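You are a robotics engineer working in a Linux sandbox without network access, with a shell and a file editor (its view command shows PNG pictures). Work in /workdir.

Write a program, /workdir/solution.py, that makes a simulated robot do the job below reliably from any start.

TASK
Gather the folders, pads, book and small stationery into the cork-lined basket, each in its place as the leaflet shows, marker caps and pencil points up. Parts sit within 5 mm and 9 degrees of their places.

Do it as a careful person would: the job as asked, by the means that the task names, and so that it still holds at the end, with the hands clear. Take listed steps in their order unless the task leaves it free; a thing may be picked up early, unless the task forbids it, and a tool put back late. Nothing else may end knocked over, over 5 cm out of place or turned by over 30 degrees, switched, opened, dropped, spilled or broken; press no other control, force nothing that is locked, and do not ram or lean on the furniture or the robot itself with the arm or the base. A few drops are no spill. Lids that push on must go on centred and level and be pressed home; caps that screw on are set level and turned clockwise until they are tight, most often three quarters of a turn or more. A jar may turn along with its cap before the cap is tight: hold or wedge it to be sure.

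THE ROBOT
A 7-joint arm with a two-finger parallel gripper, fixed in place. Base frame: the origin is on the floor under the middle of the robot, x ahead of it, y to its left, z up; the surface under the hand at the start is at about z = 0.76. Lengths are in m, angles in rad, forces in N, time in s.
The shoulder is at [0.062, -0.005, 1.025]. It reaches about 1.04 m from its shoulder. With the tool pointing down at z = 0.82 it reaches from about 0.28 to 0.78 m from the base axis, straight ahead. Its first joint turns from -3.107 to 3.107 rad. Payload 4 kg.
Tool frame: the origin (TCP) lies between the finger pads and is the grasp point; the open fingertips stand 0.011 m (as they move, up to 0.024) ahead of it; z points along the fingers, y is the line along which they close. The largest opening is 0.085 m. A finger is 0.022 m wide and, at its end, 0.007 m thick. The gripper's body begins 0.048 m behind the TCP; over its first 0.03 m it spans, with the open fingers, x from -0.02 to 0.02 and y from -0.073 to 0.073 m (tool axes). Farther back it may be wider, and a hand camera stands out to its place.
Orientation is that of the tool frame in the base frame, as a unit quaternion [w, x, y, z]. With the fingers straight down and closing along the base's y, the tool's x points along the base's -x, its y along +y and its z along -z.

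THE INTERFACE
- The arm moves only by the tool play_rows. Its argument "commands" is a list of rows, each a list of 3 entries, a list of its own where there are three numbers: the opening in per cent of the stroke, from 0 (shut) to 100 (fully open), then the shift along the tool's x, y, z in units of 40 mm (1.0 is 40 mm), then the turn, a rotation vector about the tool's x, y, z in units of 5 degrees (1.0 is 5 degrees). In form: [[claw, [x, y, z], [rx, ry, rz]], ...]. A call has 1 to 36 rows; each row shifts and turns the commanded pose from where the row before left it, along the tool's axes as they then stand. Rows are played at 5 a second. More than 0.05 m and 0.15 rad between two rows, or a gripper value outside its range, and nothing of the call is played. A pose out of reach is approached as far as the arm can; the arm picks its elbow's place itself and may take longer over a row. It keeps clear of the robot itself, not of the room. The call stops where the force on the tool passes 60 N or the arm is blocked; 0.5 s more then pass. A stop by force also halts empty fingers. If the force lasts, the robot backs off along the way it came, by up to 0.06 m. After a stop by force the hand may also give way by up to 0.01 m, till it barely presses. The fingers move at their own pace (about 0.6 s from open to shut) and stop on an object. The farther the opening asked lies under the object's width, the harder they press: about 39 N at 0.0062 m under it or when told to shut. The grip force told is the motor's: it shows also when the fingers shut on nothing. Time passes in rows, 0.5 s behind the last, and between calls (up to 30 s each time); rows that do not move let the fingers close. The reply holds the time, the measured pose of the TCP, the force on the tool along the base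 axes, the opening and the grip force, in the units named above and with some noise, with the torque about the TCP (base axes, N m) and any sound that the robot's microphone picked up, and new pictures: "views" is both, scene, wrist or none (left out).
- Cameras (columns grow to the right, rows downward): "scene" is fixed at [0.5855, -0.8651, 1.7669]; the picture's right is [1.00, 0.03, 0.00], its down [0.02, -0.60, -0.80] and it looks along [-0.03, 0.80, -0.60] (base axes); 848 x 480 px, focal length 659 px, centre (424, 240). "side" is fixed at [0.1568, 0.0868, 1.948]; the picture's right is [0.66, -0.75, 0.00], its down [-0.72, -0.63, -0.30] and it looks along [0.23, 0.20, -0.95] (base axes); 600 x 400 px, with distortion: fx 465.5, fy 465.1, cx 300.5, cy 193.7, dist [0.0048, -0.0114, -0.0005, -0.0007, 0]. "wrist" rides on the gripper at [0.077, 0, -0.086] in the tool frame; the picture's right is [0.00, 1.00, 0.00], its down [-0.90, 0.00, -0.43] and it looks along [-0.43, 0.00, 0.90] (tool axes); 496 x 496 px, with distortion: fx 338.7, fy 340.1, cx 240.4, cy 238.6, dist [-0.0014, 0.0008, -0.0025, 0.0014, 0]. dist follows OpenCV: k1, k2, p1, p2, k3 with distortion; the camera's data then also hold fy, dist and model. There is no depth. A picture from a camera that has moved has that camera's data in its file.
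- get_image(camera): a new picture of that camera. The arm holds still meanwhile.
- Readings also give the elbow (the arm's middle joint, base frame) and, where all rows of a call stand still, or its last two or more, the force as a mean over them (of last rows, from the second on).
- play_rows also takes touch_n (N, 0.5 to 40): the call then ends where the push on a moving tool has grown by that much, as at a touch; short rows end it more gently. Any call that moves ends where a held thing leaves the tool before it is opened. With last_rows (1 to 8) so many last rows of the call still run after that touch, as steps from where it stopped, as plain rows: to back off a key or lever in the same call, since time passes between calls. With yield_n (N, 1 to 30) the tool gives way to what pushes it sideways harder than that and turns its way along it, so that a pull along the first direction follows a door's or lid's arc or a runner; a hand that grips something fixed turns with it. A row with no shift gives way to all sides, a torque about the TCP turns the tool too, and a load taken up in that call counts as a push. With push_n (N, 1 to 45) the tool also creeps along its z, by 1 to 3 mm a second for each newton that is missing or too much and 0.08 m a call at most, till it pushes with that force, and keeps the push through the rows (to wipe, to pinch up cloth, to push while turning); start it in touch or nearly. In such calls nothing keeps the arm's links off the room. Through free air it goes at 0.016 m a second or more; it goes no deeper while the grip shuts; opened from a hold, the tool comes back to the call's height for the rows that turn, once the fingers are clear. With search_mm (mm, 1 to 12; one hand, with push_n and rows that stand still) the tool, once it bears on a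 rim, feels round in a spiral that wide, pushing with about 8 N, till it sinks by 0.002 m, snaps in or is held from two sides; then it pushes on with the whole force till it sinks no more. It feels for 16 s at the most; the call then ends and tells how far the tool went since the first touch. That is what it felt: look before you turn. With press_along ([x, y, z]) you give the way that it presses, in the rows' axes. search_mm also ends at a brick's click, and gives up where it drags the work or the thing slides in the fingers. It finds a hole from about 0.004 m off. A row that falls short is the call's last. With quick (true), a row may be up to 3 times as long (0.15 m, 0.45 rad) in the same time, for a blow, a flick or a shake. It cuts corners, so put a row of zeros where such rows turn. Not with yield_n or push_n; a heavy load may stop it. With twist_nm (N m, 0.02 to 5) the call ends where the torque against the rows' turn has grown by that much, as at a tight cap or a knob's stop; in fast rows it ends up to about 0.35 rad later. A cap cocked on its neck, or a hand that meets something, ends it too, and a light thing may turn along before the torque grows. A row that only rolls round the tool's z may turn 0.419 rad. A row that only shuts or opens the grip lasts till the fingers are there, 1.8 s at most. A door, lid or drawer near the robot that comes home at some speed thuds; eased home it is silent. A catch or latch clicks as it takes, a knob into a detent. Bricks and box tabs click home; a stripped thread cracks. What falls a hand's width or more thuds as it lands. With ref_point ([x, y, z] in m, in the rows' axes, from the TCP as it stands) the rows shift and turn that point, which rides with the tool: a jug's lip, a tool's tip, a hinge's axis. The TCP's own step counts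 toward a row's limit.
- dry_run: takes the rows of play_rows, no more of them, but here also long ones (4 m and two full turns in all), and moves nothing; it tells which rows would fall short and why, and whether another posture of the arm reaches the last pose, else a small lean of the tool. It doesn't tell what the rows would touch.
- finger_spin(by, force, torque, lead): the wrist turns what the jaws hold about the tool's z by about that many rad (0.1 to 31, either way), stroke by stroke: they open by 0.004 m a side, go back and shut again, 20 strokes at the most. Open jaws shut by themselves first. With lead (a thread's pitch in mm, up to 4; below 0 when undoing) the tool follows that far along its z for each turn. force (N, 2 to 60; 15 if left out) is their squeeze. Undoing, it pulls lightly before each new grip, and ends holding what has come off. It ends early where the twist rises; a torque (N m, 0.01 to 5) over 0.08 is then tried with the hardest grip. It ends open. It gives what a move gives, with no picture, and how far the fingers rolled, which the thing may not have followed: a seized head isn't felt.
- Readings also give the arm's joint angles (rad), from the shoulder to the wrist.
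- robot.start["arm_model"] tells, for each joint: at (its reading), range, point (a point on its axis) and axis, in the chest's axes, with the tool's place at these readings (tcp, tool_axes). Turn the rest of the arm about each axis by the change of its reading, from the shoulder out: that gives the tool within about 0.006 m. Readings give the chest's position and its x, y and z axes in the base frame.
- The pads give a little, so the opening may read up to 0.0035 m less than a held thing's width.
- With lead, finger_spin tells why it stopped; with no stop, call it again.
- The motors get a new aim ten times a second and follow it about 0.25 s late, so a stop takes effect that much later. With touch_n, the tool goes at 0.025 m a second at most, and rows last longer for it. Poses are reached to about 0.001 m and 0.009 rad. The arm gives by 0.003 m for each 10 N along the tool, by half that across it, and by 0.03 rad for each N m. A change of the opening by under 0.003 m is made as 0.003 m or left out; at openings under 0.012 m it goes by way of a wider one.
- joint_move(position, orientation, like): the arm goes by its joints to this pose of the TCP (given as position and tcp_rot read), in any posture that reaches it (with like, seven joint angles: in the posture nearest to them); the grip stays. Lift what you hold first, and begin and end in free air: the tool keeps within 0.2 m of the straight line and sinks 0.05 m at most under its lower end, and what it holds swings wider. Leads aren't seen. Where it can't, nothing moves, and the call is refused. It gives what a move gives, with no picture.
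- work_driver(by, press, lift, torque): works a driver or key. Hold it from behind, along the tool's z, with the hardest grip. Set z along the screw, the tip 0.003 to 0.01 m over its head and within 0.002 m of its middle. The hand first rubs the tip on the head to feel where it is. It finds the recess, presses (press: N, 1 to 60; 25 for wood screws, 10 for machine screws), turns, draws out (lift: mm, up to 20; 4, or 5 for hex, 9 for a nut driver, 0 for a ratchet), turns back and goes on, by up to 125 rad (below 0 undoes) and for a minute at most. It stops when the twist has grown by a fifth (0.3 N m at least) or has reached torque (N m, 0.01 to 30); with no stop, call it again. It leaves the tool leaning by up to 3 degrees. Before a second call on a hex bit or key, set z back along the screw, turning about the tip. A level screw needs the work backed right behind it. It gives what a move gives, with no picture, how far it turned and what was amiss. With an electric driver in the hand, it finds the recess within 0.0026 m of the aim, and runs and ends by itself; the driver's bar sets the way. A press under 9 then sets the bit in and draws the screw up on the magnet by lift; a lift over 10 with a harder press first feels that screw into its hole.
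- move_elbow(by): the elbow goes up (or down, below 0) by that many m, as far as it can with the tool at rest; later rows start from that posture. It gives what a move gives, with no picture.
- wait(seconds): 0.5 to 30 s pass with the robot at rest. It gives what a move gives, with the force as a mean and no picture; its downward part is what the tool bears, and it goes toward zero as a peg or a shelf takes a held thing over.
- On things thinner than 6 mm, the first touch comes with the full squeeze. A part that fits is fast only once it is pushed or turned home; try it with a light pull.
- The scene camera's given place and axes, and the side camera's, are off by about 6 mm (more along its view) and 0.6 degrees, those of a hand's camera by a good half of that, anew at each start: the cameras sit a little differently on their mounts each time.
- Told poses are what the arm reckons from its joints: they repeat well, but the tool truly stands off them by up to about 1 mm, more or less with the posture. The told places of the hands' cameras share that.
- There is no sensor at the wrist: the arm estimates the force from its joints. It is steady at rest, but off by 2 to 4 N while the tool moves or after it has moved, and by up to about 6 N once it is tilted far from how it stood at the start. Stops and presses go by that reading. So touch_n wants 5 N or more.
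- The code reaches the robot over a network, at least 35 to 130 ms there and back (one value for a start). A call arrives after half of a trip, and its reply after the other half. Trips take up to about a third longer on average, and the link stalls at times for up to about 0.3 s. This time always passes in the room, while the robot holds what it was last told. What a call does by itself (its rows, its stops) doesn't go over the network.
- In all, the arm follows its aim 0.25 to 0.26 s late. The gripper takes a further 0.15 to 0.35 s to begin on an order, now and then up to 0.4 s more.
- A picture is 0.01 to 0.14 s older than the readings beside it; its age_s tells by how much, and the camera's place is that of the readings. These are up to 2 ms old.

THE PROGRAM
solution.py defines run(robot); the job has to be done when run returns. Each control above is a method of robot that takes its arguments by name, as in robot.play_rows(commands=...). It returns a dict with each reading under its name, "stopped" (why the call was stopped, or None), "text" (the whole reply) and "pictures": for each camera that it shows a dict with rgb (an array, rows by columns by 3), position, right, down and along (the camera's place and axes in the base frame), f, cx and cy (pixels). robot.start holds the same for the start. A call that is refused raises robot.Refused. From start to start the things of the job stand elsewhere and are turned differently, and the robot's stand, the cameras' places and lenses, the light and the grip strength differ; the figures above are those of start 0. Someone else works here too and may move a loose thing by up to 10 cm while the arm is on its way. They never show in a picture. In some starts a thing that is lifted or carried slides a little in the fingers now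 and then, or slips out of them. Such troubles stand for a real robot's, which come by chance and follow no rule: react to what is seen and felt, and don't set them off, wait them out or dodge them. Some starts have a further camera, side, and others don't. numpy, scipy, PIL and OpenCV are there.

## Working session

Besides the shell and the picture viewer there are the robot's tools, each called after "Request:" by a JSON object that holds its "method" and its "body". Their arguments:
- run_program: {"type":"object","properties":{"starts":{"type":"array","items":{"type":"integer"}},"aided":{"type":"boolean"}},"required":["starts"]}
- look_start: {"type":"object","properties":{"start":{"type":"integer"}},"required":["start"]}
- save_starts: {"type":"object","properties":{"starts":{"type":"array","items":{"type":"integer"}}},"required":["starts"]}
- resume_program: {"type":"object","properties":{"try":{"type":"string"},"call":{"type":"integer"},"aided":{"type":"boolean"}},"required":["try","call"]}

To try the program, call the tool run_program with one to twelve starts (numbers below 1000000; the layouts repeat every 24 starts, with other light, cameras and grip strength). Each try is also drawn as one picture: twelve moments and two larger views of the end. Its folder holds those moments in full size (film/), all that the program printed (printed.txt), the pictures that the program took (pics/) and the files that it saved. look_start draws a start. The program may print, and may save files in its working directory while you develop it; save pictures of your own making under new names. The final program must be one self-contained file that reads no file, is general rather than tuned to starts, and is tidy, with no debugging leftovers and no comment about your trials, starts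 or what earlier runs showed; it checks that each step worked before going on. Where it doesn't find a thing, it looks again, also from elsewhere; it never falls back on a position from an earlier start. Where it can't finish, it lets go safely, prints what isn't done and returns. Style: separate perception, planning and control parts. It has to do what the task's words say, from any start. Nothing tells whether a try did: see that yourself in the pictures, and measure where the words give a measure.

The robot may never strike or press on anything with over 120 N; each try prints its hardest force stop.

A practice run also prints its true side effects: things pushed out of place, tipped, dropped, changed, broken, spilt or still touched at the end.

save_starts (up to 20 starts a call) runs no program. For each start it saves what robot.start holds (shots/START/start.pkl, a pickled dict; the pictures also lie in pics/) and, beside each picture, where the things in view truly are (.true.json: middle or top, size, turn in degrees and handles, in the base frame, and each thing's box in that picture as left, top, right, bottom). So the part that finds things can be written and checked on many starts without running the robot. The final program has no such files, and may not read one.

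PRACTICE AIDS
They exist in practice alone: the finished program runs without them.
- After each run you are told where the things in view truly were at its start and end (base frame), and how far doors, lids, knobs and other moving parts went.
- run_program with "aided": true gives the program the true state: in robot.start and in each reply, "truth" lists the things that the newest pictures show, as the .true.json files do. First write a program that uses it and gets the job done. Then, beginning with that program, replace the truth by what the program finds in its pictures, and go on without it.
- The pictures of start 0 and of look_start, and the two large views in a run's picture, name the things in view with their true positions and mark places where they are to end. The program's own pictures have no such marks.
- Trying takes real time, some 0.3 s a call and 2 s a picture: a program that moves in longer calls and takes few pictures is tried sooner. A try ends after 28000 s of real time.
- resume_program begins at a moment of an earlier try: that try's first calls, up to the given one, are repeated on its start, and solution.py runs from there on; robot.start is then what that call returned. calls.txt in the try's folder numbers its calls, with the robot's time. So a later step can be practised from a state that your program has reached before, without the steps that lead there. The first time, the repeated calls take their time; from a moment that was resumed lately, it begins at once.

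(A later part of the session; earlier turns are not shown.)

```bash
cd /workdir && cat dev/src/d3_scene.py dev/src/d2_fits.py
```

```text
# ======================================================================================
# Perception: where the things are
# ======================================================================================

ON_TABLE = (0.01, 0.01, 1e-4, 1e-4, 1e-4, 0.15)
ASKEW = (0.01, 0.01, 0.003, 0.05, 0.05, 0.15)
ALL_ROUND = np.arange(0, 360, 2) * DEG
MOST_LEAN = {"flat": 6 * MM, "pen": 8 * MM}  # at a part's top; its middle is then up to 4 mm from its place


class Scene:
    """What is known of the things' poses, by fixture name or by part."""

    def __init__(self):
        self.at = {}
        self.placed = set()
        self.ground = None  # the stretch of table on which the things were found

    def seat(self, part):
        return self.at["basket"] @ part.seat

    def put_in(self, part):
        self.at[part] = self.seat(part)
        self.placed.add(part)

    def lean(self, part, frame):
        """How far the top of a part at this pose is from over its pocket; along a slot does not count."""
        seat = self.seat(part)
        offset = carry(inverse(seat) @ frame, Z * part.size[2])
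        return seat[:3, :3] @ (offset * [part.kind != "flat", 1, 0])

    def leans(self, part, frame, strictness=1.0):
        return np.linalg.norm(self.lean(part, frame)) > MOST_LEAN.get(part.kind, np.inf) * strictness

    def move(self, thing, frame):
        """Notes a thing's new pose; what stands in it goes along."""
        for part in self.members(thing):
            self.at[part] = frame @ inverse(self.at[thing]) @ self.at[part]
        self.at[thing] = frame

    def members(self, fixture):
        if fixture == "basket":
            return [part for part in STEPS if part in self.placed]
        return [part for part in STEPS if self.holder(part) == fixture]

    def holder(self, part):
        """The rack or the pen rest, if the part is in its place there."""
        if part in self.at and part.holder in self.at:
            home = self.at[part.holder] @ part.home
            offset = carry(self.at[part], part.middle) - carry(home, part.middle)
            if np.linalg.norm(offset) < 0.03 and abs(offset[2]) < 5 * MM:
                return part.holder
        return None

    def boxes_of(self, thing):
        return [box.at(self.at[thing]) for box in (FIXTURES[thing] if thing in FIXTURES else thing.bodies)]

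    def boxes(self, without=()):
        return [box for thing in self.at if thing not in without for box in self.boxes_of(thing)]

    def doubles(self, part):
        """The boxes of the other parts that look just like this one."""
        alike = [other for other in PENCILS if part in PENCILS and other is not part and other in self.at]
        return [other.bodies[0].grown(3 * MM).at(self.at[other]) for other in alike]

    def hiders(self, without=()):
        """The boxes that may hide a thing from the camera."""
        return [box for box in self.boxes(without) if box.name != "rail"]


def points_inside(piece):
    corners = piece.corners[np.linspace(0, len(piece.corners) - 1, 12).astype(int)]
    middle = piece.corners.mean(0)
    return np.vstack([middle + share * (corners - middle) for share in (0.3, 0.7)])


def points_round(low, high, height, count=6):
    """Points on a level rectangle."""
    xs, ys = np.linspace(low[0], high[0], count), np.linspace(low[1], high[1], count)
    return np.array([(x, y, height) for x in xs for y in ys if x in xs[[0, -1]] or y in ys[[0, -1]]])


def colour_marks(part, frame):
    """Marks for a part's colours, and against the same colours before and behind it."""
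    marks = []
    for piece in part.shape.pieces:
        inside = points_inside(piece)
        if part in RACKED:  # only their tops can be seen
            inside[:, 2] = np.maximum(inside[:, 2], part.size[2] - (0.03 if piece.colour != "white" else 0))
        inside = carry(frame, inside)
        beside = np.vstack([inside[::2] + Y * 0.016, inside[1::2] - Y * 0.016])
        marks += [(piece.colour, 1, inside), (piece.colour, -0.7, beside)]
    return marks


def best_of(fits):
    return max(fits, key=Fit.merit, default=Fit(np.eye(4), 0, 0))


def best_fit(shape, guesses, views, freedom, hiders=lambda guess: (), reaches=(8, 4, 2), **options):
    return best_of(fit_shape(shape, guess, views, freedom, hiders(guess), reaches, **options) for guess in guesses)


def search_basket(scene, views, centre, reach, yaws=ALL_ROUND):
    """Finds the basket by the pattern of the pockets in its cork, and by what stands in it."""
    patterns = [Pattern([], [], BASKET.borders)]
    for kinds in (("flat",), ("pack", "small"), ("pen",)):
        empty = [part for part in STEPS if part.kind in kinds and part not in scene.placed]
        patterns += [pockets(empty)] if empty else []
    marks = []
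    for pattern in patterns:
        edges = pattern.outline(None, 0.02)
        marks += [(RELIEF, side, edges.points - side * 4 * MM * edges.normals) for side in (1, -1)]
    for part in scene.placed:
        marks += [(colour, weight / 4, points) for colour, weight, points in colour_marks(part, part.seat)]
    guesses = [frame for _, frame in scan(views, marks, np.r_[centre[:2], CORK_TOP], reach, yaws, keep=6)]

    def contents(guess):
        return [body.at(guess @ part.seat).grown(2 * MM) for part in scene.placed for body in part.bodies]

    freedom = (0.01, 0.01, 0.0005 if scene.placed else 0.005, 0.002, 0.002, 0.05)
    return best_fit(BASKET, guesses, views, freedom, contents)


def calibrate(scene, views, basket):
    """The error of the camera's mount, from views of the basket; also gives the basket's pose."""
    step, basket = np.zeros(12), upright(*basket[:2, 3], CORK_TOP, yaw_of(basket))
    apparent = [search_basket(scene, [view], basket[:3, 3], 0.05, yaws_from(basket, -6, 6, 1)).frame for view in views]
    for reach, tolerance in ((3, 10), (5, 1.25), (2, 0.7), (2, 0.7)):
        sightings = [find_edges(view, BASKET, frame, reach) for view, frame in zip(views, apparent)]

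        def misses(trial):
            frame, mount = basket @ twist(trial[6:]), twist(trial[:6])
            return np.concatenate([s.misses(frame, s.view.told @ mount) for s in sightings])

        weights = np.concatenate([s.weights for s in sightings])
        freedom = [0.03] * 3 + [0.06] * 3 + [0.05, 0.05, 0.0003, 0.001, 0.001, 0.1]
        step = solve_robustly(misses, weights, freedom, tolerance, step)
        apparent = [basket @ twist(step[6:])] * len(views)
        for view in views:
            view.adjust(twist(step[:6]), (1, 1, 1))
    support = np.sum(np.abs(misses(step)) < 1) / max(1, sum(s.expected for s in sightings))
    return twist(step[:6]), Fit(basket @ twist(step[6:]), support, len(weights))


def colour_gains(views, basket):
    """Factors for red, green and blue that give the cork its usual colour."""
    edges = Pattern(BASKET.rectangles).outline(None, 0.01)
    cork = carry(basket, edges.points - 4 * MM * edges.normals)
    samples = []
    for view in views:
        pixels = view.project(cork)
        samples.append(view.sample(view.raw, pixels[None])[0][view.shows(pixels)])
    return CORK_RGB / np.median(np.vstack(samples), axis=0)


def fit_holder(fixture, parts, views, guesses):
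    """Fits the rack or the pen rest by the parts that are still in it."""
    def members(guess):
        bodies = [body.grown(-0.4 * MM).at(guess @ part.home) for part in parts for body in part.bodies]
        return bodies + [FIXTURES["rack"][0].at(guess)] if fixture == "rack" else []

    return best_fit(Assembly((part.shape, part.home) for part in parts), guesses, views, ON_TABLE, members)


def search_holder(fixture, parts, views, centre, reach, yaws):
    """Finds the rack or the pen rest; where it is along its parts shows least, so that is tried out last."""
    marks = [mark for part in parts for mark in colour_marks(part, part.home)]
    guesses = [frame for _, frame in scan(views, marks, np.r_[centre[:2], TABLE], reach, yaws, keep=4)]
    rough = fit_holder(fixture, parts, views, guesses).frame
    return fit_holder(fixture, parts, views, [rough @ pose(X * shift) for shift in np.arange(-28, 29, 7) * MM])


def search_leaflet(views, centre, reach, yaws):
    def border(inset):
        sheet = points_round((-0.21 + inset, inset), (0.21 - inset, 0.3 - inset), 0, 9)
        return carry(LEAFLET_LEAN, sheet[:, [0, 2, 1]])

    marks = [("paper", 1, border(6 * MM)), ("paper", -1, border(-10 * MM))]
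    guesses = [frame for _, frame in scan(views, marks, np.r_[centre[:2], TABLE], reach, yaws, step=6 * MM)]
    return best_fit(LEAFLET, guesses, views, (0.02, 0.02, 0.003, 0.02, 1e-4, 0.1), reaches=(14, 8, 4, 3))


def search_part(scene, part, views, centre, reach, rest=np.eye(4), level=TABLE):
    """Finds a part that rests in the given way on a level surface."""
    piece = max(part.shape.pieces, key=lambda p: np.ptp(p.corners, axis=0).prod())
    corners = carry(rest, piece.corners)
    low, high, top = corners.min(0) - 7 * MM, corners.max(0) + 7 * MM, corners[:, 2].max()
    telling = part.shape.pieces if part.kind == "pen" else [piece]
    marks = [(p.colour, 1, carry(rest, points_inside(p))) for p in telling]
    marks.append((piece.colour, -1, points_round(low, high, top * 0.8)))
    if piece.colour == "orange":  # much like the table, but brighter
        lid, ring = points_round(low / 4, high / 4, top, 3), points_round(low, high, top)
        marks += [(key, sign, points) for key in ("bright orange", RELIEF) for sign, points in ((1, lid), (-1, ring))]
    if rest[2, 2] < 0.9:
        yaws = np.arange(0, 360, 4) * DEG
    else:
        yaws = np.arange(0, 360 / max(part.turns, 2), 10) * DEG if part.turns else [0.0]
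    others, bodies = Boxes(scene.boxes(without=[part, "pen rest"])), Boxes(part.bodies)
    places = [frame @ rest for _, frame in scan(views, marks, np.r_[centre[:2], level], reach, yaws, keep=8)]
    guesses = [frame for frame in places if bodies.gap_to(others, frame) > -4 * MM][:4]
    if part in STAPLERS and rest[2, 2] > 0.9:
        guesses += [frame @ turn(Z * np.pi) for frame in guesses]
    fits = [best_fit(part.shape, guesses, views, freedom, lambda guess: scene.hiders([part]), pivot=inverse(rest))
            for freedom in ([ON_TABLE, ASKEW] if part in PENS else [ON_TABLE])]
    return fits[-1] if fits[-1].support > fits[0].support + 0.1 else fits[0]


def search_dropped(scene, part, views, centre):
    """Finds a part that may have been moved or may have fallen, standing or lying."""
    lying = [pose(Z * part.size[1] / 2) @ turn(X * side * np.pi / 2) @ pose(-part.middle) for side in (1, -1)]
    rests = {"flat": [], "pen": lying[:1]}.get(part.kind, [np.eye(4)] + lying[:2 if part.turns == 1 else 1])
    levels = [TABLE]
    for fixture, level in (("basket", CORK_TOP), ("pen rest", TABLE + 0.015), ("rack", TABLE + 0.035)):
        if fixture in scene.at and Boxes(scene.boxes_of(fixture)).distances(np.array([centre])).min() < 0.06:
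            levels.append(level)
    fits = [search_part(scene, part, views, centre, 0.2, rest, level) for rest in rests for level in levels]
    return best_of(fits)


def track_basket(scene, views):
    """The basket's pose, if the views show it about where it was."""
    hiders = [box.grown(1.5 * MM) for box in scene.hiders(without=["basket"])]
    return fit_shape(BASKET, scene.at["basket"], views, (0.003, 0.003, 1e-5, 1e-5, 1e-5, 0.01), hiders, (6, 3, 2))


def track_part(scene, part, views, spin=0 * Z):
    """A part's pose, if the views show it about where it was, but for a given turn."""
    frame, pivot = scene.at[part] @ turn(spin), np.eye(4)
    if scene.holder(part) == "rack":
        freedom = (0.0005, 0.001, 0.0003, 2 * DEG, 1e-4, 0.03)
    elif frame[2, 2] < 0.9:
        freedom, pivot = ON_TABLE, pose(part.middle, frame[:3, :3].T)
    else:
        freedom = (0.005, 0.005, 0.0003, 1e-4, 1e-4, 0.1 if part.turns else 1e-4)
    return fit_shape(part.shape, frame, views, freedom, scene.hiders([part]), (14, 7, 3, 2), pivot, 0.3)


def track_seated(scene, part, views):
    """The pose of a part in its pocket, where a slender one may lean."""
    pivot, leans = pose(Z * part.depth / 2), [0 * Z]
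    freedom = (0.0015, 0.0015, 0.0005, 0.01, 0.01, 0.03 if part.turns else 1e-4)
    if part.kind == "flat":
        leans += [X * lean * DEG for lean in (-4, -2, 2, 4)]
        freedom = (0.0015, 0.0007, 0.0003, 0.03, 0.002, 0.01)
    elif part.kind == "pen":
        leans += [rot(Z * heading * DEG) @ X * 4 * DEG for heading in range(0, 360, 45)]
        freedom = (0.001, 0.001, 0.0003, 0.03, 0.03, 1e-4)
    guesses = [scene.seat(part) @ pivot @ turn(lean) @ inverse(pivot) for lean in leans]
    hiders = scene.hiders([part])
    fits = [fit_shape(part.shape, guess, views, freedom, hiders, (10, 5, 2), pivot, 0.3) for guess in guesses]
    return best_of(fit for fit in fits if np.linalg.norm(scene.lean(part, fit.frame)) < 0.02)


def shows_seated(part, fit):
    """An empty pocket lends the outline of a small part more support than that of a slender one."""
    return fit.holds(0.6 if part.kind == "small" else 0.42)


def slide_of(part, view, frame):
    """How far a folder or pad that stands on the cork is from this pose, along its width, seen from over its end.

    A pad's foot shows against the cork. The papers in a folder look dark grey from above and pale from the end.
    """
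    end, outward = np.sign(carry(inverse(frame), view.eye)[0]), np.arange(-45, 30, 0.25) * MM
    width, middle, height = part.size[0], 0, 0
    if part in FOLDERS:
        (width, height), middle = PAPERS, (inverse(frame) @ view.tool)[1, 3]
    lines = [np.outer(end * (width / 2 + outward), X) + [0, middle + aside * MM, height] for aside in (-0.4, 0, 0.4)]
    rgb = view.sample(view.rgb, view.project(carry(frame, np.array(lines)))).mean(0) + 1

    def around(values, before, after):
        return np.convolve(values, np.repeat([after, 0, before], [9, 1, 9]), "valid")

    if part in FOLDERS:
        grey = np.clip(5 * (rgb.min(1) + 20) / (rgb.max(1) + 20) - 2.6, 0, 1)
        step = around(np.log(rgb.sum(1) + 60), -1, 1) * around(grey, 1, 1) ** 3
    else:
        step = around(np.maximum(0.2 - np.linalg.norm(unit(rgb) - unit(CORK_RGB), axis=1), 0), -1, 1)
    return end * outward[9 + np.argmax(step)]


def facing(views, point, count=2):
    """The views that have a point nearest to their middle."""
    return sorted(views, key=lambda view: np.linalg.norm(view.project(point) - view.centre))[:count]


@dataclass
class Sighting:
    """Edges of a shape as one view shows them: for each point, the line that it must lie on."""

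    view: View
    points: np.ndarray
    lines: np.ndarray
    weights: np.ndarray
    expected: int

    def misses(self, frame, camera=None):
        """How far, in pixels, the points lie off their lines when the shape is at that pose."""
        local = carry(inverse(self.view.frame if camera is None else camera) @ frame, self.points)
        return self.view.focal[0] * np.sum(self.lines * local, axis=1) / local[:, 2]


def visible_outline(view, shape, frame, hiders):
    eye = carry(inverse(frame), view.eye)
    spacing = np.clip(5 * np.linalg.norm(eye - Z * 0.05) / view.focal[0], 2 * MM, 6 * MM)
    outline = shape.outline(eye, spacing)
    seen = outline.at(frame)
    pixels = view.project(seen.points)
    share = np.linalg.norm(view.project(seen.points + spacing * seen.tangents) - pixels, axis=1) / 3.5
    keep = view.shows(pixels) & (np.diff(np.floor(np.r_[0, np.cumsum(np.minimum(share, 1))] + 0.5)) > 0)
    for box in hiders:
        keep &= ~box.blocks(view.eye, seen.points + 1 * MM * seen.normals)
    return outline.only(keep)


def find_edges(view, shape, frame, reach, hiders=(), leniency=0.0):
    """Searches across the shape's outline, up to so many pixels, for where the picture has its edges.

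    The leniency is what an edge counts that has not the expected colour inside.
    """
    outline = visible_outline(view, shape, frame, hiders)
    if len(outline.points) < 3:
        return Sighting(view, np.zeros((0, 3)), np.zeros((0, 3)), np.zeros(0), 0)
    seen = outline.at(frame)
    pixels = view.project(seen.points)
    along = unit(view.project(seen.points + 1e-4 * seen.tangents) - pixels)
    across = np.c_[along[:, 1], -along[:, 0]]
    across *= np.sign(np.sum((view.project(seen.points + 1e-4 * seen.normals) - pixels) * across, axis=1))[:, None]

    steps = np.arange(-np.ceil(reach) - 3, np.ceil(reach) + 3.01, 0.5)
    track = pixels[:, None] + across[:, None] * steps[:, None]
    profile = np.mean([view.sample(view.rgb, track + k * along[:, None], cv2.INTER_CUBIC) for k in (-1, 0, 1)], axis=0)
    fall = profile[:, 4:-6] - profile[:, 6:-4]
    change = np.linalg.norm(fall, axis=2)
    fitting = np.ones((len(pixels), len(steps) - 12))
    for colour in set(outline.colours):
        rows = outline.colours == colour
        if colour == RELIEF:
            change[rows] = np.maximum(fall[rows].sum(2), 0) / np.sqrt(3)
        else:
            like = view.sample(view.likeness(colour), track[rows])
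            inside = np.maximum(np.maximum(like[:, 1:-11], like[:, 3:-9]), like[:, 5:-7])
            fitting[rows] = np.maximum(inside, leniency) * (1 - 0.7 * np.minimum(like[:, 9:-3], like[:, 11:-1]))
    before, here, after = change[:, :-2], change[:, 1:-1], change[:, 2:]
    offsets = steps[6:-6] + 0.25 * (before - after) / np.minimum(before - 2 * here + after, -1e-6)
    clear = view.sample(view.free, track[:, 6:-6], cv2.INTER_NEAREST) > 0
    merit = ((here >= before) & (here > after) & (here > 5) & clear) * fitting * here / (here + 10)
    best = np.arange(len(pixels)), np.argmax(merit * np.exp(-0.4 * (steps[6:-6] / reach) ** 2), axis=1)
    good = merit[best] > 0.1
    if not good.any():
        return Sighting(view, np.zeros((0, 3)), np.zeros((0, 3)), np.zeros(0), len(good))
    found = (pixels + across * offsets[best][:, None])[good]
    lines = np.cross(view.rays(found), view.rays(found + along[good]))
    lines /= np.linalg.norm(lines[:, :2], axis=1, keepdims=True)
    return Sighting(view, outline.points[good], lines, np.minimum(2 * merit[best][good], 1), len(good))


@dataclass
class Fit:
    frame: np.ndarray
    support: float  # the share of the outline in sight that lies on edges of the picture
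    count: int  # how many points of the outline were in sight

    def holds(self, support=0.55, count=15):
        return self.support >= support and self.count >= count

    def merit(self):
        return self.support * min(1, self.count / 40)


def solve_robustly(misses, weights, freedom, tolerance, step):
    """Gauss-Newton on pixel misses, against a prior of zero with the given spreads."""
    freedom = np.asarray(freedom, float)
    weights = weights * min(1, 60 / max(weights.sum(), 1)) / 0.5**2
    for round_ in range(6):
        now = misses(step)
        slopes = np.array([misses(step + 1e-6 * axis) - now for axis in np.eye(len(step))]).T / 1e-6
        trust = weights / (1 + (now / (tolerance * max(1, 3 - round_))) ** 2) ** 2
        normal = slopes.T @ (slopes * trust[:, None]) + np.diag(freedom**-2)
        step = step - np.linalg.solve(normal, slopes.T @ (trust * now) + step / freedom**2)
    return step


def fit_shape(shape, guess, views, freedom, hiders=(), reaches=(8, 4, 2), pivot=np.eye(4), leniency=0.0):
    """Moves a shape from its guessed pose until its outline lies on the edges of the views.

    The freedom gives the spreads of shift and turn along the axes of the pivot, a pose in the shape's frame.
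    """
    frame, back = guess, inverse(pivot)
    for reach in reaches:
        sightings = [find_edges(view, shape, frame, reach, hiders, leniency) for view in views]
        offset = back @ inverse(guess) @ frame @ pivot
        start = np.r_[offset[:3, 3], rotvec(offset)]

        def misses(step):
            return np.concatenate([s.misses(guess @ pivot @ twist(step) @ back) for s in sightings])

        weights = np.concatenate([s.weights for s in sightings])
        step = solve_robustly(misses, weights, freedom, max(0.7, reach / 4), start)
        frame = guess @ pivot @ twist(step) @ back
    count = sum(s.expected for s in sightings)
    return Fit(frame, np.sum(weights * np.exp(-0.5 * (misses(step) / 1.0) ** 2)) / max(count, 1), count)


def scan(views, marks, centre, reach, yaws, step=3 * MM, keep=3):
    """The best upright poses, within reach of a centre, for marks: (colour, weight, points in the thing's frame)."""
    radius = max(np.linalg.norm(points[:, :2], axis=1).max() for _, _, points in marks)
    cells, border = int(reach / step), int(radius / step) + 2
    ticks = np.arange(-cells - border, cells + border + 1) * step
    grid = np.stack(np.meshgrid(centre[0] + ticks, centre[1] + ticks, indexing="ij"), axis=-1)
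    layers = {}

    def layer(colour, level):
        if (colour, level) not in layers:
            points = np.dstack([grid, np.full(grid.shape[:2], centre[2] + level * 4 * MM)])
            total, seen = 0, 0
            for view in views:
                pixels = view.project(points)
                free = view.sample(view.free, pixels, cv2.INTER_NEAREST).astype(np.float32)
                total, seen = total + free * view.sample(view.likeness(colour), pixels), seen + free
            layers[colour, level] = total / (seen + 0.3)
        return layers[colour, level]

    size = 2 * cells + 1
    scores = np.zeros((len(yaws), size, size), np.float32)
    for score, yaw in zip(scores, yaws):
        for colour, weight, points in marks:
            places = np.round(points @ rot(Z * yaw).T / [step, step, 4 * MM]).astype(int) + [border, border, 0]
            part = np.zeros_like(score)
            for i, j, level in places:
                part += layer(colour, level)[i:i + size, j:j + size]
            score += weight / len(points) * part
    best = []
    for _ in range(keep):
        k, i, j = np.unravel_index(np.argmax(scores), scores.shape)
        best.append((float(scores[k, i, j]), upright(*grid[i + border, j + border], centre[2], yaws[k])))
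        alike = np.abs(wrap(np.asarray(yaws) - yaws[k])) < 30 * DEG
        scores[alike, max(0, i - 4):i + 5, max(0, j - 4):j + 5] = -np.inf
    return best
```

```bash
cd /workdir && cat dev/src/e_planning.py
```

```text
# ======================================================================================
# Planning
# ======================================================================================

ROOM = [
    Box.spanning((-1, 2), (-2, 2), (0, TABLE), "table"),
    Box.spanning((-0.02, 0.14), (-0.08, 0.08), (0, 1.12), "robot"),
    *MAST,
]
UNSEEN = Box.spanning((-1, 2), (-2, 2), (0, TABLE + 0.27), "unseen")  # as high as the tallest thing of the job
STAND_OFF = 0.075  # from where a part is looked at before it is grasped
HOVER = 0.012  # of a part's foot over the cork
RETREAT = 0.055
NARROW = 0.0125  # the least opening to which the fingers go directly
BERTH = 0.018  # kept round the hand and its load while the arm swings
COSTLY = 14  # a plan that costs more is worth a detour


@dataclass
class Grasp:
    tool: np.ndarray  # in the part's frame
    width: float
    cost: float
    short: float = 0.0  # how far the hand stops before it, to feel for the surface under the part

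    @property
    def wide(self):
        return min(self.width + 0.014, FULL_OPENING)

    @property
    def ajar(self):
        return max(self.width + 0.005, NARROW)


@dataclass
class Take:
    tool: np.ndarray  # in the part's frame, before the fingers close
    lift: float
    cost: float


@dataclass
class Spot:
    frame: np.ndarray  # the part's pose when it is let go, in the basket's frame
    rise: float  # how far above that it is held before it is lowered
    cost: float
    final: bool = True
    bow: float = 0.0  # how far the hand leans forward above a far spot, to keep the wrist within reach

    def raised(self, height):
        return shifted(self.frame, Z * height) @ turn(X * self.bow * height / self.rise)

    def withdrawn(self, grasp, length):
        """The tool's pose as it backs away from the part."""
        tool = self.frame @ grasp.tool @ pose(-Z * length)
        return pose(tool[:3, 3], rot(X * self.bow * length / RETREAT) @ tool[:3, :3])


@dataclass
class Plan:
    grasp: Grasp
    take: Take
    spot: Spot

    @property
    def cost(self):
        return self.grasp.cost + self.take.cost + self.spot.cost


def by_cost(options):
    return sorted(options, key=lambda option: option.cost)


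def cheapest(options, extra_cost):
    """The best of the options once each one's extra cost is added; None if that is infinite for all."""
    best, bound = None, np.inf
    for option in by_cost(options):
        if option.cost >= bound:
            break
        cost = option.cost + extra_cost(option)
        if cost < bound:
            best, bound = replace(option, cost=cost), cost
    return best


def tipped(towards, degrees, start=-Z):
    return start * np.cos(degrees * DEG) + towards * np.sin(degrees * DEG)


def make_grasp(tip, approach, camera_side, width, cost):
    """The grasp with the fingertips at a point, pointing one way, with the camera towards the given side."""
    across = unit(camera_side - approach * (approach @ camera_side))
    axes = np.array([across, np.cross(approach, across), approach]).T
    return Grasp(pose(tip - approach * fingertip(width), axes), width, cost)


def top_grasp(part, side, tilt, bite, width, cost, offset=0.0):
    approach = tipped(side, tilt)
    return make_grasp(X * offset + Z * (part.size[2] - bite / 2) + approach * bite / 2, approach, side, width, cost)


def flat_grasps(part):
    """By the top edge, if possible above the centre of mass, where gravity does not turn the part."""
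    options = itertools.product((1, -1), range(-50, 51, 10), (0.024, 0.018, 0.013), (0, 0.04, -0.04, 0.08, -0.08))
    for side, tilt, bite, offset in options:
        if abs(offset) < part.size[0] / 2 - 0.012:
            cost = abs(tilt - 5) / 15 + (0.024 - bite) * 300 + (side < 0) + abs(offset) * 100
            yield top_grasp(part, side * X, tilt, bite, part.size[1], cost, offset)


def sighting_grasps(part, grasp):
    """Grasps on a flat part that the hand can slide to from this one, with the camera out beyond the part's end."""
    side, end = np.sign(grasp.tool[0, 0]), part.size[0] / 2
    for tilt, bite in itertools.product(range(-30, 21, 10), (0.024, 0.018, 0.013)):
        centred = top_grasp(part, side * X, tilt, bite, grasp.width, abs(tilt) / 15 + (0.024 - bite) * 200)
        offset = side * (end + 0.03) - (centred.tool @ CAMERA_MOUNT)[0, 3]
        if abs(offset) < end - 0.024:
            yield replace(centred, tool=shifted(centred.tool, X * offset))


def pack_grasps(part):
    """By the blister's sides, in front of the card; or else across blister and card."""
    for side, tilt in itertools.product((-1, 1), range(15, 61, 5)):
        tip = Y * (0.005 - 0.011 * np.cos(tilt * DEG)) + Z * (part.depth + 0.003 + 0.011 * np.sin(tilt * DEG))
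        yield make_grasp(tip, tipped(Y, tilt), side * Y, part.bodies[1].size[0], abs(tilt - 30) / 15 + (side > 0))
    for end, side, tilt in itertools.product((-1, 1), (-1, 1), range(5, 66, 10)):
        tip, cost = X * end * 0.012 * min(1, tilt / 45) + Z * 0.042, 3 + abs(tilt - 45) / 25 + (side < 0)
        yield make_grasp(tip, tipped(-end * X, tilt), -side * end * X, part.size[1], cost)


def pen_grasps(part):
    """Across, with the camera over the end that goes up; on a bare surface with the fingertips alone, either way."""
    for tilt, (along, cost), bite in itertools.product(range(0, 36, 5), ((0.02, 0), (0.059, 2)), (7.5, 4.5)):
        approach = tipped(-Z, tilt, X)
        tip = part.middle + Z * along + approach * bite * MM
        yield make_grasp(tip, approach, Z, part.size[1], cost + abs(tilt - 25) / 10 + (7.5 - bite) * 1.5)
    for end, tilt, along in itertools.product((1, -1), (0, 10, -10, 20, -20), (0.02, 0, -0.02, 0.04, 0.059, -0.059)):
        bite = min(part.size[1] / 2, 4.5 * MM) - 0.011 * abs(np.sin(tilt * DEG))
        tip, cost = part.middle + Z * end * along + X * bite, 7 + abs(tilt) / 10 + abs(along - 0.02) * 20
        yield replace(make_grasp(tip, tipped(-end * Z, tilt, X), end * Z, part.size[1], cost), short=4 * MM)


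def small_grasps(part):
    """From above, across the thickness or along the width; at a slant for a part that has fallen over."""
    width, thickness, height = part.size
    ways = [(X, thickness, 0)] + ([(Y, width, 4)] if thickness < width < FULL_OPENING - 0.012 else [])
    for (axis, span, cost), side in itertools.product(ways, (1, -1) if part.turns == 1 else (1,)):
        for tilt, bite in itertools.product(range(-30, 31, 10), (0.025, 0.02, 0.016, 0.013)):
            if bite >= 0.02 or not cost:
                yield top_grasp(part, side * axis, tilt, bite, span, cost + abs(tilt) / 15 + (0.025 - bite) * 200)
        for tilt, bite in itertools.product((-69, -57, -45, 45, 57, 69), (2 * MM, -2 * MM)):
            approach = tipped(side * axis, tilt)
            tip = Z * (height - 0.014) + approach * bite
            yield make_grasp(tip, approach, side * axis, span, cost + 7 - bite * 500)


def grasps(part):
    """The ways to hold a part that keep it clear of the palm."""
    found = {"flat": flat_grasps, "pack": pack_grasps, "pen": pen_grasps, "small": small_grasps}[part.kind](part)
    bodies = Boxes(part.bodies)
    return [grasp for grasp in found if Boxes(hand_boxes(grasp.width)[12:]).gap_to(bodies, grasp.tool) > 3 * MM]


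def spins(part):
    """The turns about its z that leave a part looking the same."""
    return [turn(Z * angle) for angle in np.linspace(0, 2 * np.pi, part.turns or 24, endpoint=False)]


def takes(part, frame, grasp, lift):
    """The ways to get a grasp on a part that rests at a pose.

    The hand may lean sideways a little on a loose part: the part then turns to lie flat between the pads.
    """
    if not part.turns and frame[2, 2] < 0.9:
        down, rolls = frame[:3, :3].T @ -Z, np.array([0, 10, -10, 20, -20]) * DEG
        tool = turn(Z * np.arctan2(down[1], down[0])) @ grasp.tool @ pose(-Z * grasp.short)
        return [Take(turn(Z * roll) @ tool, lift, abs(roll) * 6) for roll in rolls]
    contact = pose(Z * (fingertip(grasp.width) - 5 * MM))
    rolls = np.array([0, 7, -7, 14, -14] if part.kind == "small" and part.turns else [0]) * DEG
    return [Take(spin @ grasp.tool @ contact @ turn(X * roll) @ inverse(contact), lift, abs(roll) * 20)
            for roll in rolls for spin in spins(part)]


def squared(frame):
    """The pose of a part in the rack once it is set upright in its slot; drawn out aslant, it may bind."""
    return upright(*carry(frame, Z * 0.015), yaw_of(frame)) @ pose(-Z * 0.015)


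def seatings(part):
    """The spots in its pocket at which a part may be let go: seated, a little short, or leaning forward."""
    found = []
    for short in np.array([0, 2, 4, 6, 9, 12, 15, 18]) * MM:
        if part.depth - short >= (0.005 if part.kind == "small" else 0.02):
            found.append((short * 200, pose(Z * short)))
            if part.kind == "flat":
                found.append((short * 200 + 0.4, pose(Z * short, rot(X * 0.5 * DEG))))
    if part.turns == 1 and part.kind != "flat":
        for lean, sunk in itertools.product(np.arange(4, 25, 2) * DEG, np.array([16, 13, 10, 8, 6.5, 5, 4]) * MM):
            fits = part.size[1] * np.cos(lean) + sunk * np.tan(lean) < part.mouth[3] - 2 * MM
            if fits and part.depth / 3 < sunk < part.depth:
                foot = Y * sunk * np.tan(lean) / 2 + Z * (part.depth - sunk + part.size[1] / 2 * np.sin(lean))
                found.append((lean / DEG / 6 + (part.depth - sunk) * 300, pose(foot, rot(X * lean))))
    spots = [Spot(part.seat @ end @ spin, HOVER + part.depth - end[2, 3], cost)
             for cost, end in found for spin in spins(part)]
    if part.kind == "flat":
        spots += [replace(spot, cost=spot.cost + bow / 2, bow=bow * DEG) for spot in spots[:6] for bow in (2.5, 5)]
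    return spots


class Planner:
    """Chooses grasps and ways that keep the arm, the hand and its load clear of everything known."""

    LIFTS = {"rack": 0.045, "pen rest": 0.03, None: 0.03}

    def __init__(self, kinematics, scene):
        self.kinematics, self.scene = kinematics, scene

    def obstacles(self, without=()):
        return Boxes(ROOM + self.scene.boxes(without) + ([UNSEEN] if self.scene.ground is None else []))

    def follow(self, poses, joints):
        """The joint angles at the end of a path of poses, or None if it leaves the arm's reach."""
        for tool in poses:
            joints = self.kinematics.solve(tool, joints) if joints is not None else None
        return joints

    def station_cost(self, tools, hand, obstacles):
        """What it costs to go through these poses, for narrow gaps and a strained arm; infinite if impossible."""
        room = Boxes.WIDE
        for tool in tools:
            room = min(room, hand.gap_to(obstacles, tool))
            if room < 0.5 * MM:
                return np.inf
        joints = self.kinematics.posture(tools[0])
        strain = 0
        for tool in tools:
            joints = self.follow([tool], joints)
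            if joints is None:
                return np.inf
            room = min(room, self.kinematics.clearance(joints, obstacles) - 0.01)
            strain = max(strain, self.kinematics.strain(joints))
        return np.inf if room < 0.5 * MM else strain + 8 * max(0, 1 - room / (5 * MM)) ** 2

    def best_take(self, part, frame, grasp, lift, obstacles):
        hand = Boxes(hand_boxes(grasp.wide))

        def cost(take):
            tool = frame @ take.tool
            backs = [tool @ pose(-Z * back) for back in (0, 0.02, 0.045, STAND_OFF)]
            return self.station_cost(backs + [shifted(tool, Z * lift / 2), shifted(tool, Z * lift)], hand, obstacles)

        return cheapest(takes(part, frame, grasp, lift), cost)

    def best_spot(self, grasp, spots, obstacles):
        hand = Boxes(hand_boxes(grasp.ajar))

        def cost(spot):
            tools = [spot.withdrawn(grasp, back) for back in (0, 0.02, RETREAT)]
            tools += [spot.raised(spot.rise / k) @ grasp.tool for k in (2, 1)]
            return self.station_cost(self.scene.at["basket"] @ np.array(tools), hand, obstacles)

        return cheapest(spots, cost)

    def plans(self, part, frame, candidates, spots):
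        """Ways to take a part from a pose to one of the spots, the best first."""
        obstacles, found = self.obstacles(without=[part]), []
        lift = self.LIFTS[self.scene.holder(part)]
        for grasp in by_cost(candidates):
            found = by_cost(found)
            while found and found[0].cost <= grasp.cost:
                yield found.pop(0)
            take = self.best_take(part, frame, grasp, lift, obstacles)
            spot = take and self.best_spot(grasp, spots, obstacles)
            if spot:
                found.append(Plan(grasp, take, spot))
        yield from by_cost(found)

    def detours(self, part):
        """Ways to put a part down where it can be taken better than where it is, at the cost of both legs."""
        if part.kind == "flat" or self.scene.holder(part) == "pen rest":
            return
        obstacles, frame = self.obstacles(without=[part]), self.scene.at[part]
        lift = self.LIFTS[self.scene.holder(part)]
        firsts = [grasp for grasp in by_cost(grasps(part)) if self.best_take(part, frame, grasp, lift, obstacles)]
        seated = [(grasp, self.best_spot(grasp, seatings(part), obstacles)) for grasp in grasps(part)]
        lasts = by_cost(replace(grasp, cost=grasp.cost + spot.cost) for grasp, spot in seated if spot)[:6]
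        for parking in self.parkings(part) if firsts else []:
            there = self.scene.at["basket"] @ parking.frame
            onward = ((grasp, self.best_take(part, there, grasp, self.LIFTS[None], obstacles)) for grasp in lasts)
            cost = next((grasp.cost + take.cost for grasp, take in onward if take and take.cost < 2), None)
            if cost is not None:
                yield from itertools.islice(self.plans(part, frame, firsts[:12], [replace(parking, cost=cost)]), 1)

    def parkings(self, part):
        """Spots where a part can be put down: its own place in its holder, or clear ones on the table."""
        scene, to_basket = self.scene, inverse(self.scene.at["basket"])
        if part.kind in ("flat", "pen"):
            home = to_basket @ scene.at[part.holder] @ part.home
            return [Spot(home @ spin, self.LIFTS[part.holder], 0, final=False) for spin in spins(part)]
        ticks = np.arange(-0.6, 0.6, 0.02)
        points = np.array([(x, y, TABLE) for x in ticks for y in ticks]) + scene.at["basket"][:3, 3] * [1, 1, 0]
        points = points[scene.ground.find_simplex(points[:, :2]) >= 0]
        gaps = Boxes(ROOM[1:] + scene.boxes(without=[part])).distances(points).min(1) - part.size[0] / 2
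        chosen = []
        for k in np.argsort(-gaps):
            if gaps[k] > 0.008 and all(np.linalg.norm(points[k] - other) > 0.035 for other in chosen):
                chosen.append(points[k])
        return [Spot(to_basket @ upright(*point, yaw), HOVER, rank / 10, final=False)
                for rank, point in enumerate(chosen[:15]) for yaw in np.arange(0, 360, 30) * DEG]

    def choose(self, part, tool, joints, opening):
        """The best plan for a part that has free ways from where the arm is; None if there is none."""
        frame = self.scene.at[part]

        def first_open(plans):
            for plan in itertools.islice(plans, 40):
                grasping = frame @ plan.take.tool
                lifted, hold = shifted(grasping, Z * plan.take.lift), inverse(plan.grasp.tool)
                there = self.routes(tool, joints, grasping @ pose(-Z * STAND_OFF), (opening, plan.grasp.wide))
                onward = self.routes(lifted, None, self.hover(plan.spot, hold), (plan.grasp.width,) * 2, part, hold)
                if any(there) and any(onward):
                    return plan
            return None

        direct = first_open(self.plans(part, frame, grasps(part), seatings(part)))
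        if direct and direct.cost < COSTLY:
            return direct
        detour = first_open(self.detours(part))
        return detour if detour and (not direct or detour.cost < direct.cost) else direct

    def hover(self, spot, hold, lowered=0.0):
        """The tool's pose with the held part over a spot."""
        return self.scene.at["basket"] @ spot.raised(spot.rise - lowered) @ inverse(hold)

    def standing(self, part, grasp):
        """A pose on the cork before its slot at which a held flat part can stand, and a sighting grasp there."""
        hand, obstacles = Boxes(hand_boxes(grasp.ajar)), self.obstacles(without=[part])
        slots = [other.mouth for other in STEPS if other.kind == "flat" and other.mouth[1] <= part.mouth[1]]
        for _, middle, _, breadth in slots:
            frame = self.scene.at["basket"] @ pose((part.mouth[0], middle - breadth / 2 - 8 * MM, 0))
            if Boxes(part.bodies).gap_to(obstacles, shifted(frame, Z * HOVER)) < MM:
                break
            tools = [shifted(frame @ grasp.tool, Z * 2 * HOVER), frame @ grasp.tool]
            sighting = cheapest(sighting_grasps(part, grasp),
                                lambda other: self.station_cost(tools + [frame @ other.tool], hand, obstacles))
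            if sighting:
                return frame, sighting
        return None, None

    def nudge(self, part, attempt):
        """The tool's pose with one fingertip on a leaning part's top, and the shifts from there that set it upright.

        A flat part is first tipped farther, till its foot slides to the slot's other wall; against that it stands best.
        Each attempt touches it at another point, so that one that failed is not repeated.
        """
        seat, frame = self.scene.seat(part), self.scene.at[part]
        lean, top, offsets = self.scene.lean(part, frame), carry(frame, Z * part.size[2]), [0]
        if part.kind == "flat":
            top += seat[:3, 0] * 0.015 * np.sin(2 * attempt)
            play = part.mouth[3] - part.size[1]
            offsets = [max(np.linalg.norm(lean), play * (part.size[2] / part.depth - 0.8)), -play / 2 - 1.5 * MM]
        drags = [unit(lean) * offset - lean for offset in offsets]
        options = []
        for heading, tilt, aside in itertools.product(range(90, 450, 180 if part.kind == "flat" else 45),
                                                      (0, 8, -8, 16, -16, 24, -24), (0, -3, 3, -6, 6, -8, 8)):
            side = seat[:3, :3] @ rot(Z * heading * DEG) @ X
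            touch = make_grasp(top, tipped(side, tilt), side, NARROW, abs(tilt) / 8 + abs(aside) / 3)
            options.append(replace(touch, tool=touch.tool @ pose((aside * MM, NARROW / 2 + 3.5 * MM, 0))))
        hand, obstacles = Boxes(hand_boxes(NARROW)), self.obstacles(without=[part])
        stops = [drag - MM * Z for drag in [0 * Z] + drags] + [drags[-1] + 0.025 * Z, 0.025 * Z]
        best = cheapest(options, lambda o: self.station_cost([shifted(o.tool, by) for by in stops], hand, obstacles))
        return (best.tool, drags) if best else None

    def routes(self, start, joints, goal, openings, part=None, hold=None):
        """Ways to a pose, the lowest first: straight up, across by the joints, straight down.

        Each is the pose at which to leave off rising, and the postures of the way across, at whose end the
        fingers change from one opening to the other. In the last ways one joint moves before or after the rest.
        """
        if self.follow([start], joints) is None and (eased := self.kinematics.posture(start)) is not None:
            joints = eased
        goal_joints = self.kinematics.posture(goal)
        if joints is None or goal_joints is None:
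            return
        load = [body.at(hold) for body in part.bodies] if part else []
        leaving, arriving = (Boxes(hand_boxes(opening) + load) for opening in openings)
        obstacles = self.obstacles(without=[part])
        for height in TABLE + np.array([0, 0.09, 0.13, 0.18, 0.22, 0.245, 0.265, 0.3, 0.36]):
            ends = [list(itertools.islice(tops, 2)) for tops in (
                self.raised(start, joints, leaving, height, obstacles),
                self.unflipped(self.raised(goal, goal_joints, arriving, height, obstacles), goal))]
            for (top, first), (_, last) in itertools.product(*ends):
                if self.is_free(first, last, leaving, obstacles):
                    yield top, [first, last]
                    break
        for (top, first), (_, last), alone in itertools.product(*ends, np.eye(7, dtype=bool)[[1, 0, 2, 6, 4]]):
            for corner in (np.where(alone, last, first), np.where(alone, first, last)):
                if self.is_free(first, corner, leaving, obstacles) and self.is_free(corner, last, leaving, obstacles):
                    yield top, [first, corner, last]

    def is_free(self, first, last, moving, obstacles):
        return all(moving.gap_to(obstacles, self.kinematics.forward(joints)) > BERTH
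                   and self.kinematics.clearance(joints, obstacles) > BERTH
                   for joints in np.linspace(first, last, int(np.abs(last - first).max() / 0.04) + 2))

    def passes(self, start, end, moving, obstacles):
        """Tells whether a straight move keeps a little way off everything, or no nearer than it begins."""
        room, (distance, angle), done = moving.gap_to(obstacles, start), gap(start, end), 0
        least, length = min(room - 0.5 * MM, 3 * MM), distance + 0.25 * angle
        while done < length and room > least:
            done += max(room, 0) + 2 * MM
            room = moving.gap_to(obstacles, between(start, end, min(1, done / length)))
        return room > least

    def raised(self, tool, joints, moving, height, obstacles):
        """Poses and joints after rising till all is above a height."""
        if moving.lowest(tool) >= height:
            yield tool, joints
            return
        farthest = max(0.72, self.kinematics.stretch(tool))
        for top in self.eased(tool, moving.lowest(tool)):
            top = shifted(top, Z * (height - moving.lowest(top)))
            if self.kinematics.stretch(top) < farthest and moving.gap_to(obstacles, top) > BERTH:
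                if self.passes(tool, top, moving, obstacles):
                    last = self.follow(subdivide(tool, top, 0.02, 0.1), joints)
                    if last is not None:
                        yield top, last

    def eased(self, tool, foot):
        """A pose, then ones that bring the wrist to an easier reach: drawn in or out, tipped, or leant sideways.

        The hand leans about a point at the height of its load's foot, so that the load stays in its lane.
        """
        inwards = unit((self.kinematics.shoulder - tool[:3, 3]) * [1, 1, 0])
        sideways = unit(tool[:3, 1] * [1, 1, 0])
        edgewise, sideways = (way * np.sign(way @ inwards) for way in (np.cross(sideways, Z), sideways))
        reaches = (0.05, 0.1, 0.15, 0.22, 0.3) if self.kinematics.stretch(tool) > 0.45 else (-0.06, -0.12)
        pulls = [0 * Z] + [way * reach for reach in reaches for way in (inwards, edgewise)]
        for tip, pull in itertools.product(np.array([0, 12, 24]) * DEG, pulls):
            yield pose(tool[:3, 3] + pull, rot(np.cross(Z, edgewise) * tip) @ tool[:3, :3])
        pivot = pose((*tool[:2, 3], foot))
        for lean, reach in itertools.product(np.array([8, 14, 20, 26]) * DEG, (0, 0.05, 0.1, -0.05)):
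            yield shifted(pivot @ turn(np.cross(Z, sideways) * lean) @ inverse(pivot) @ tool, edgewise * reach)

    def unflipped(self, tops, goal):
        """The poses and joints over a goal, with an upturned wrist put right where the way down allows it."""
        for top, joints in tops:
            if abs(joints[4]) > self.kinematics.UPTURNED_WRIST:
                joints = self.kinematics.posture(top)
                if self.follow(subdivide(top, goal, 0.02, 0.1), joints) is None:
                    continue
            yield top, joints

    def refuge(self, tool):
        """An easy pose high over the table, on the side where the tool is."""
        heading = rot(Z * np.clip(np.arctan2(tool[1, 3], tool[0, 3]), -0.9, 0.6))
        return pose(heading @ X * 0.5 + Z * (TABLE + 0.52), heading @ rot(Y * -25 * DEG) @ TOOL_DOWN)

    def outlooks(self, target, distance, heading=None, tilt=0):
        """Tool poses from which the camera looks at a point, the nearest to what was asked first."""
        heading = np.arctan2(target[1], target[0]) if heading is None else heading
        options = itertools.product((1, 1.2, 0.85, 1.45), (0, -12, 12, -25, -38), (0, 30, -30, 70, -70))
        hand, obstacles = Boxes(hand_boxes(FULL_OPENING)), self.obstacles()
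        for scale, more, aside in sorted(options, key=lambda o: abs(o[0] - 1) * 4 + abs(o[1]) / 15 + abs(o[2]) / 40):
            side = rot(Z * (heading + aside * DEG)) @ X
            along, right = tipped(-side, tilt + more), np.cross(side, Z)
            camera = pose(target - along * distance * scale, np.array([right, np.cross(along, right), along]).T)
            tool = camera @ inverse(CAMERA_MOUNT)
            if hand.gap_to(obstacles, tool) > 0.02 and self.kinematics.posture(tool) is not None:
                yield tool
```

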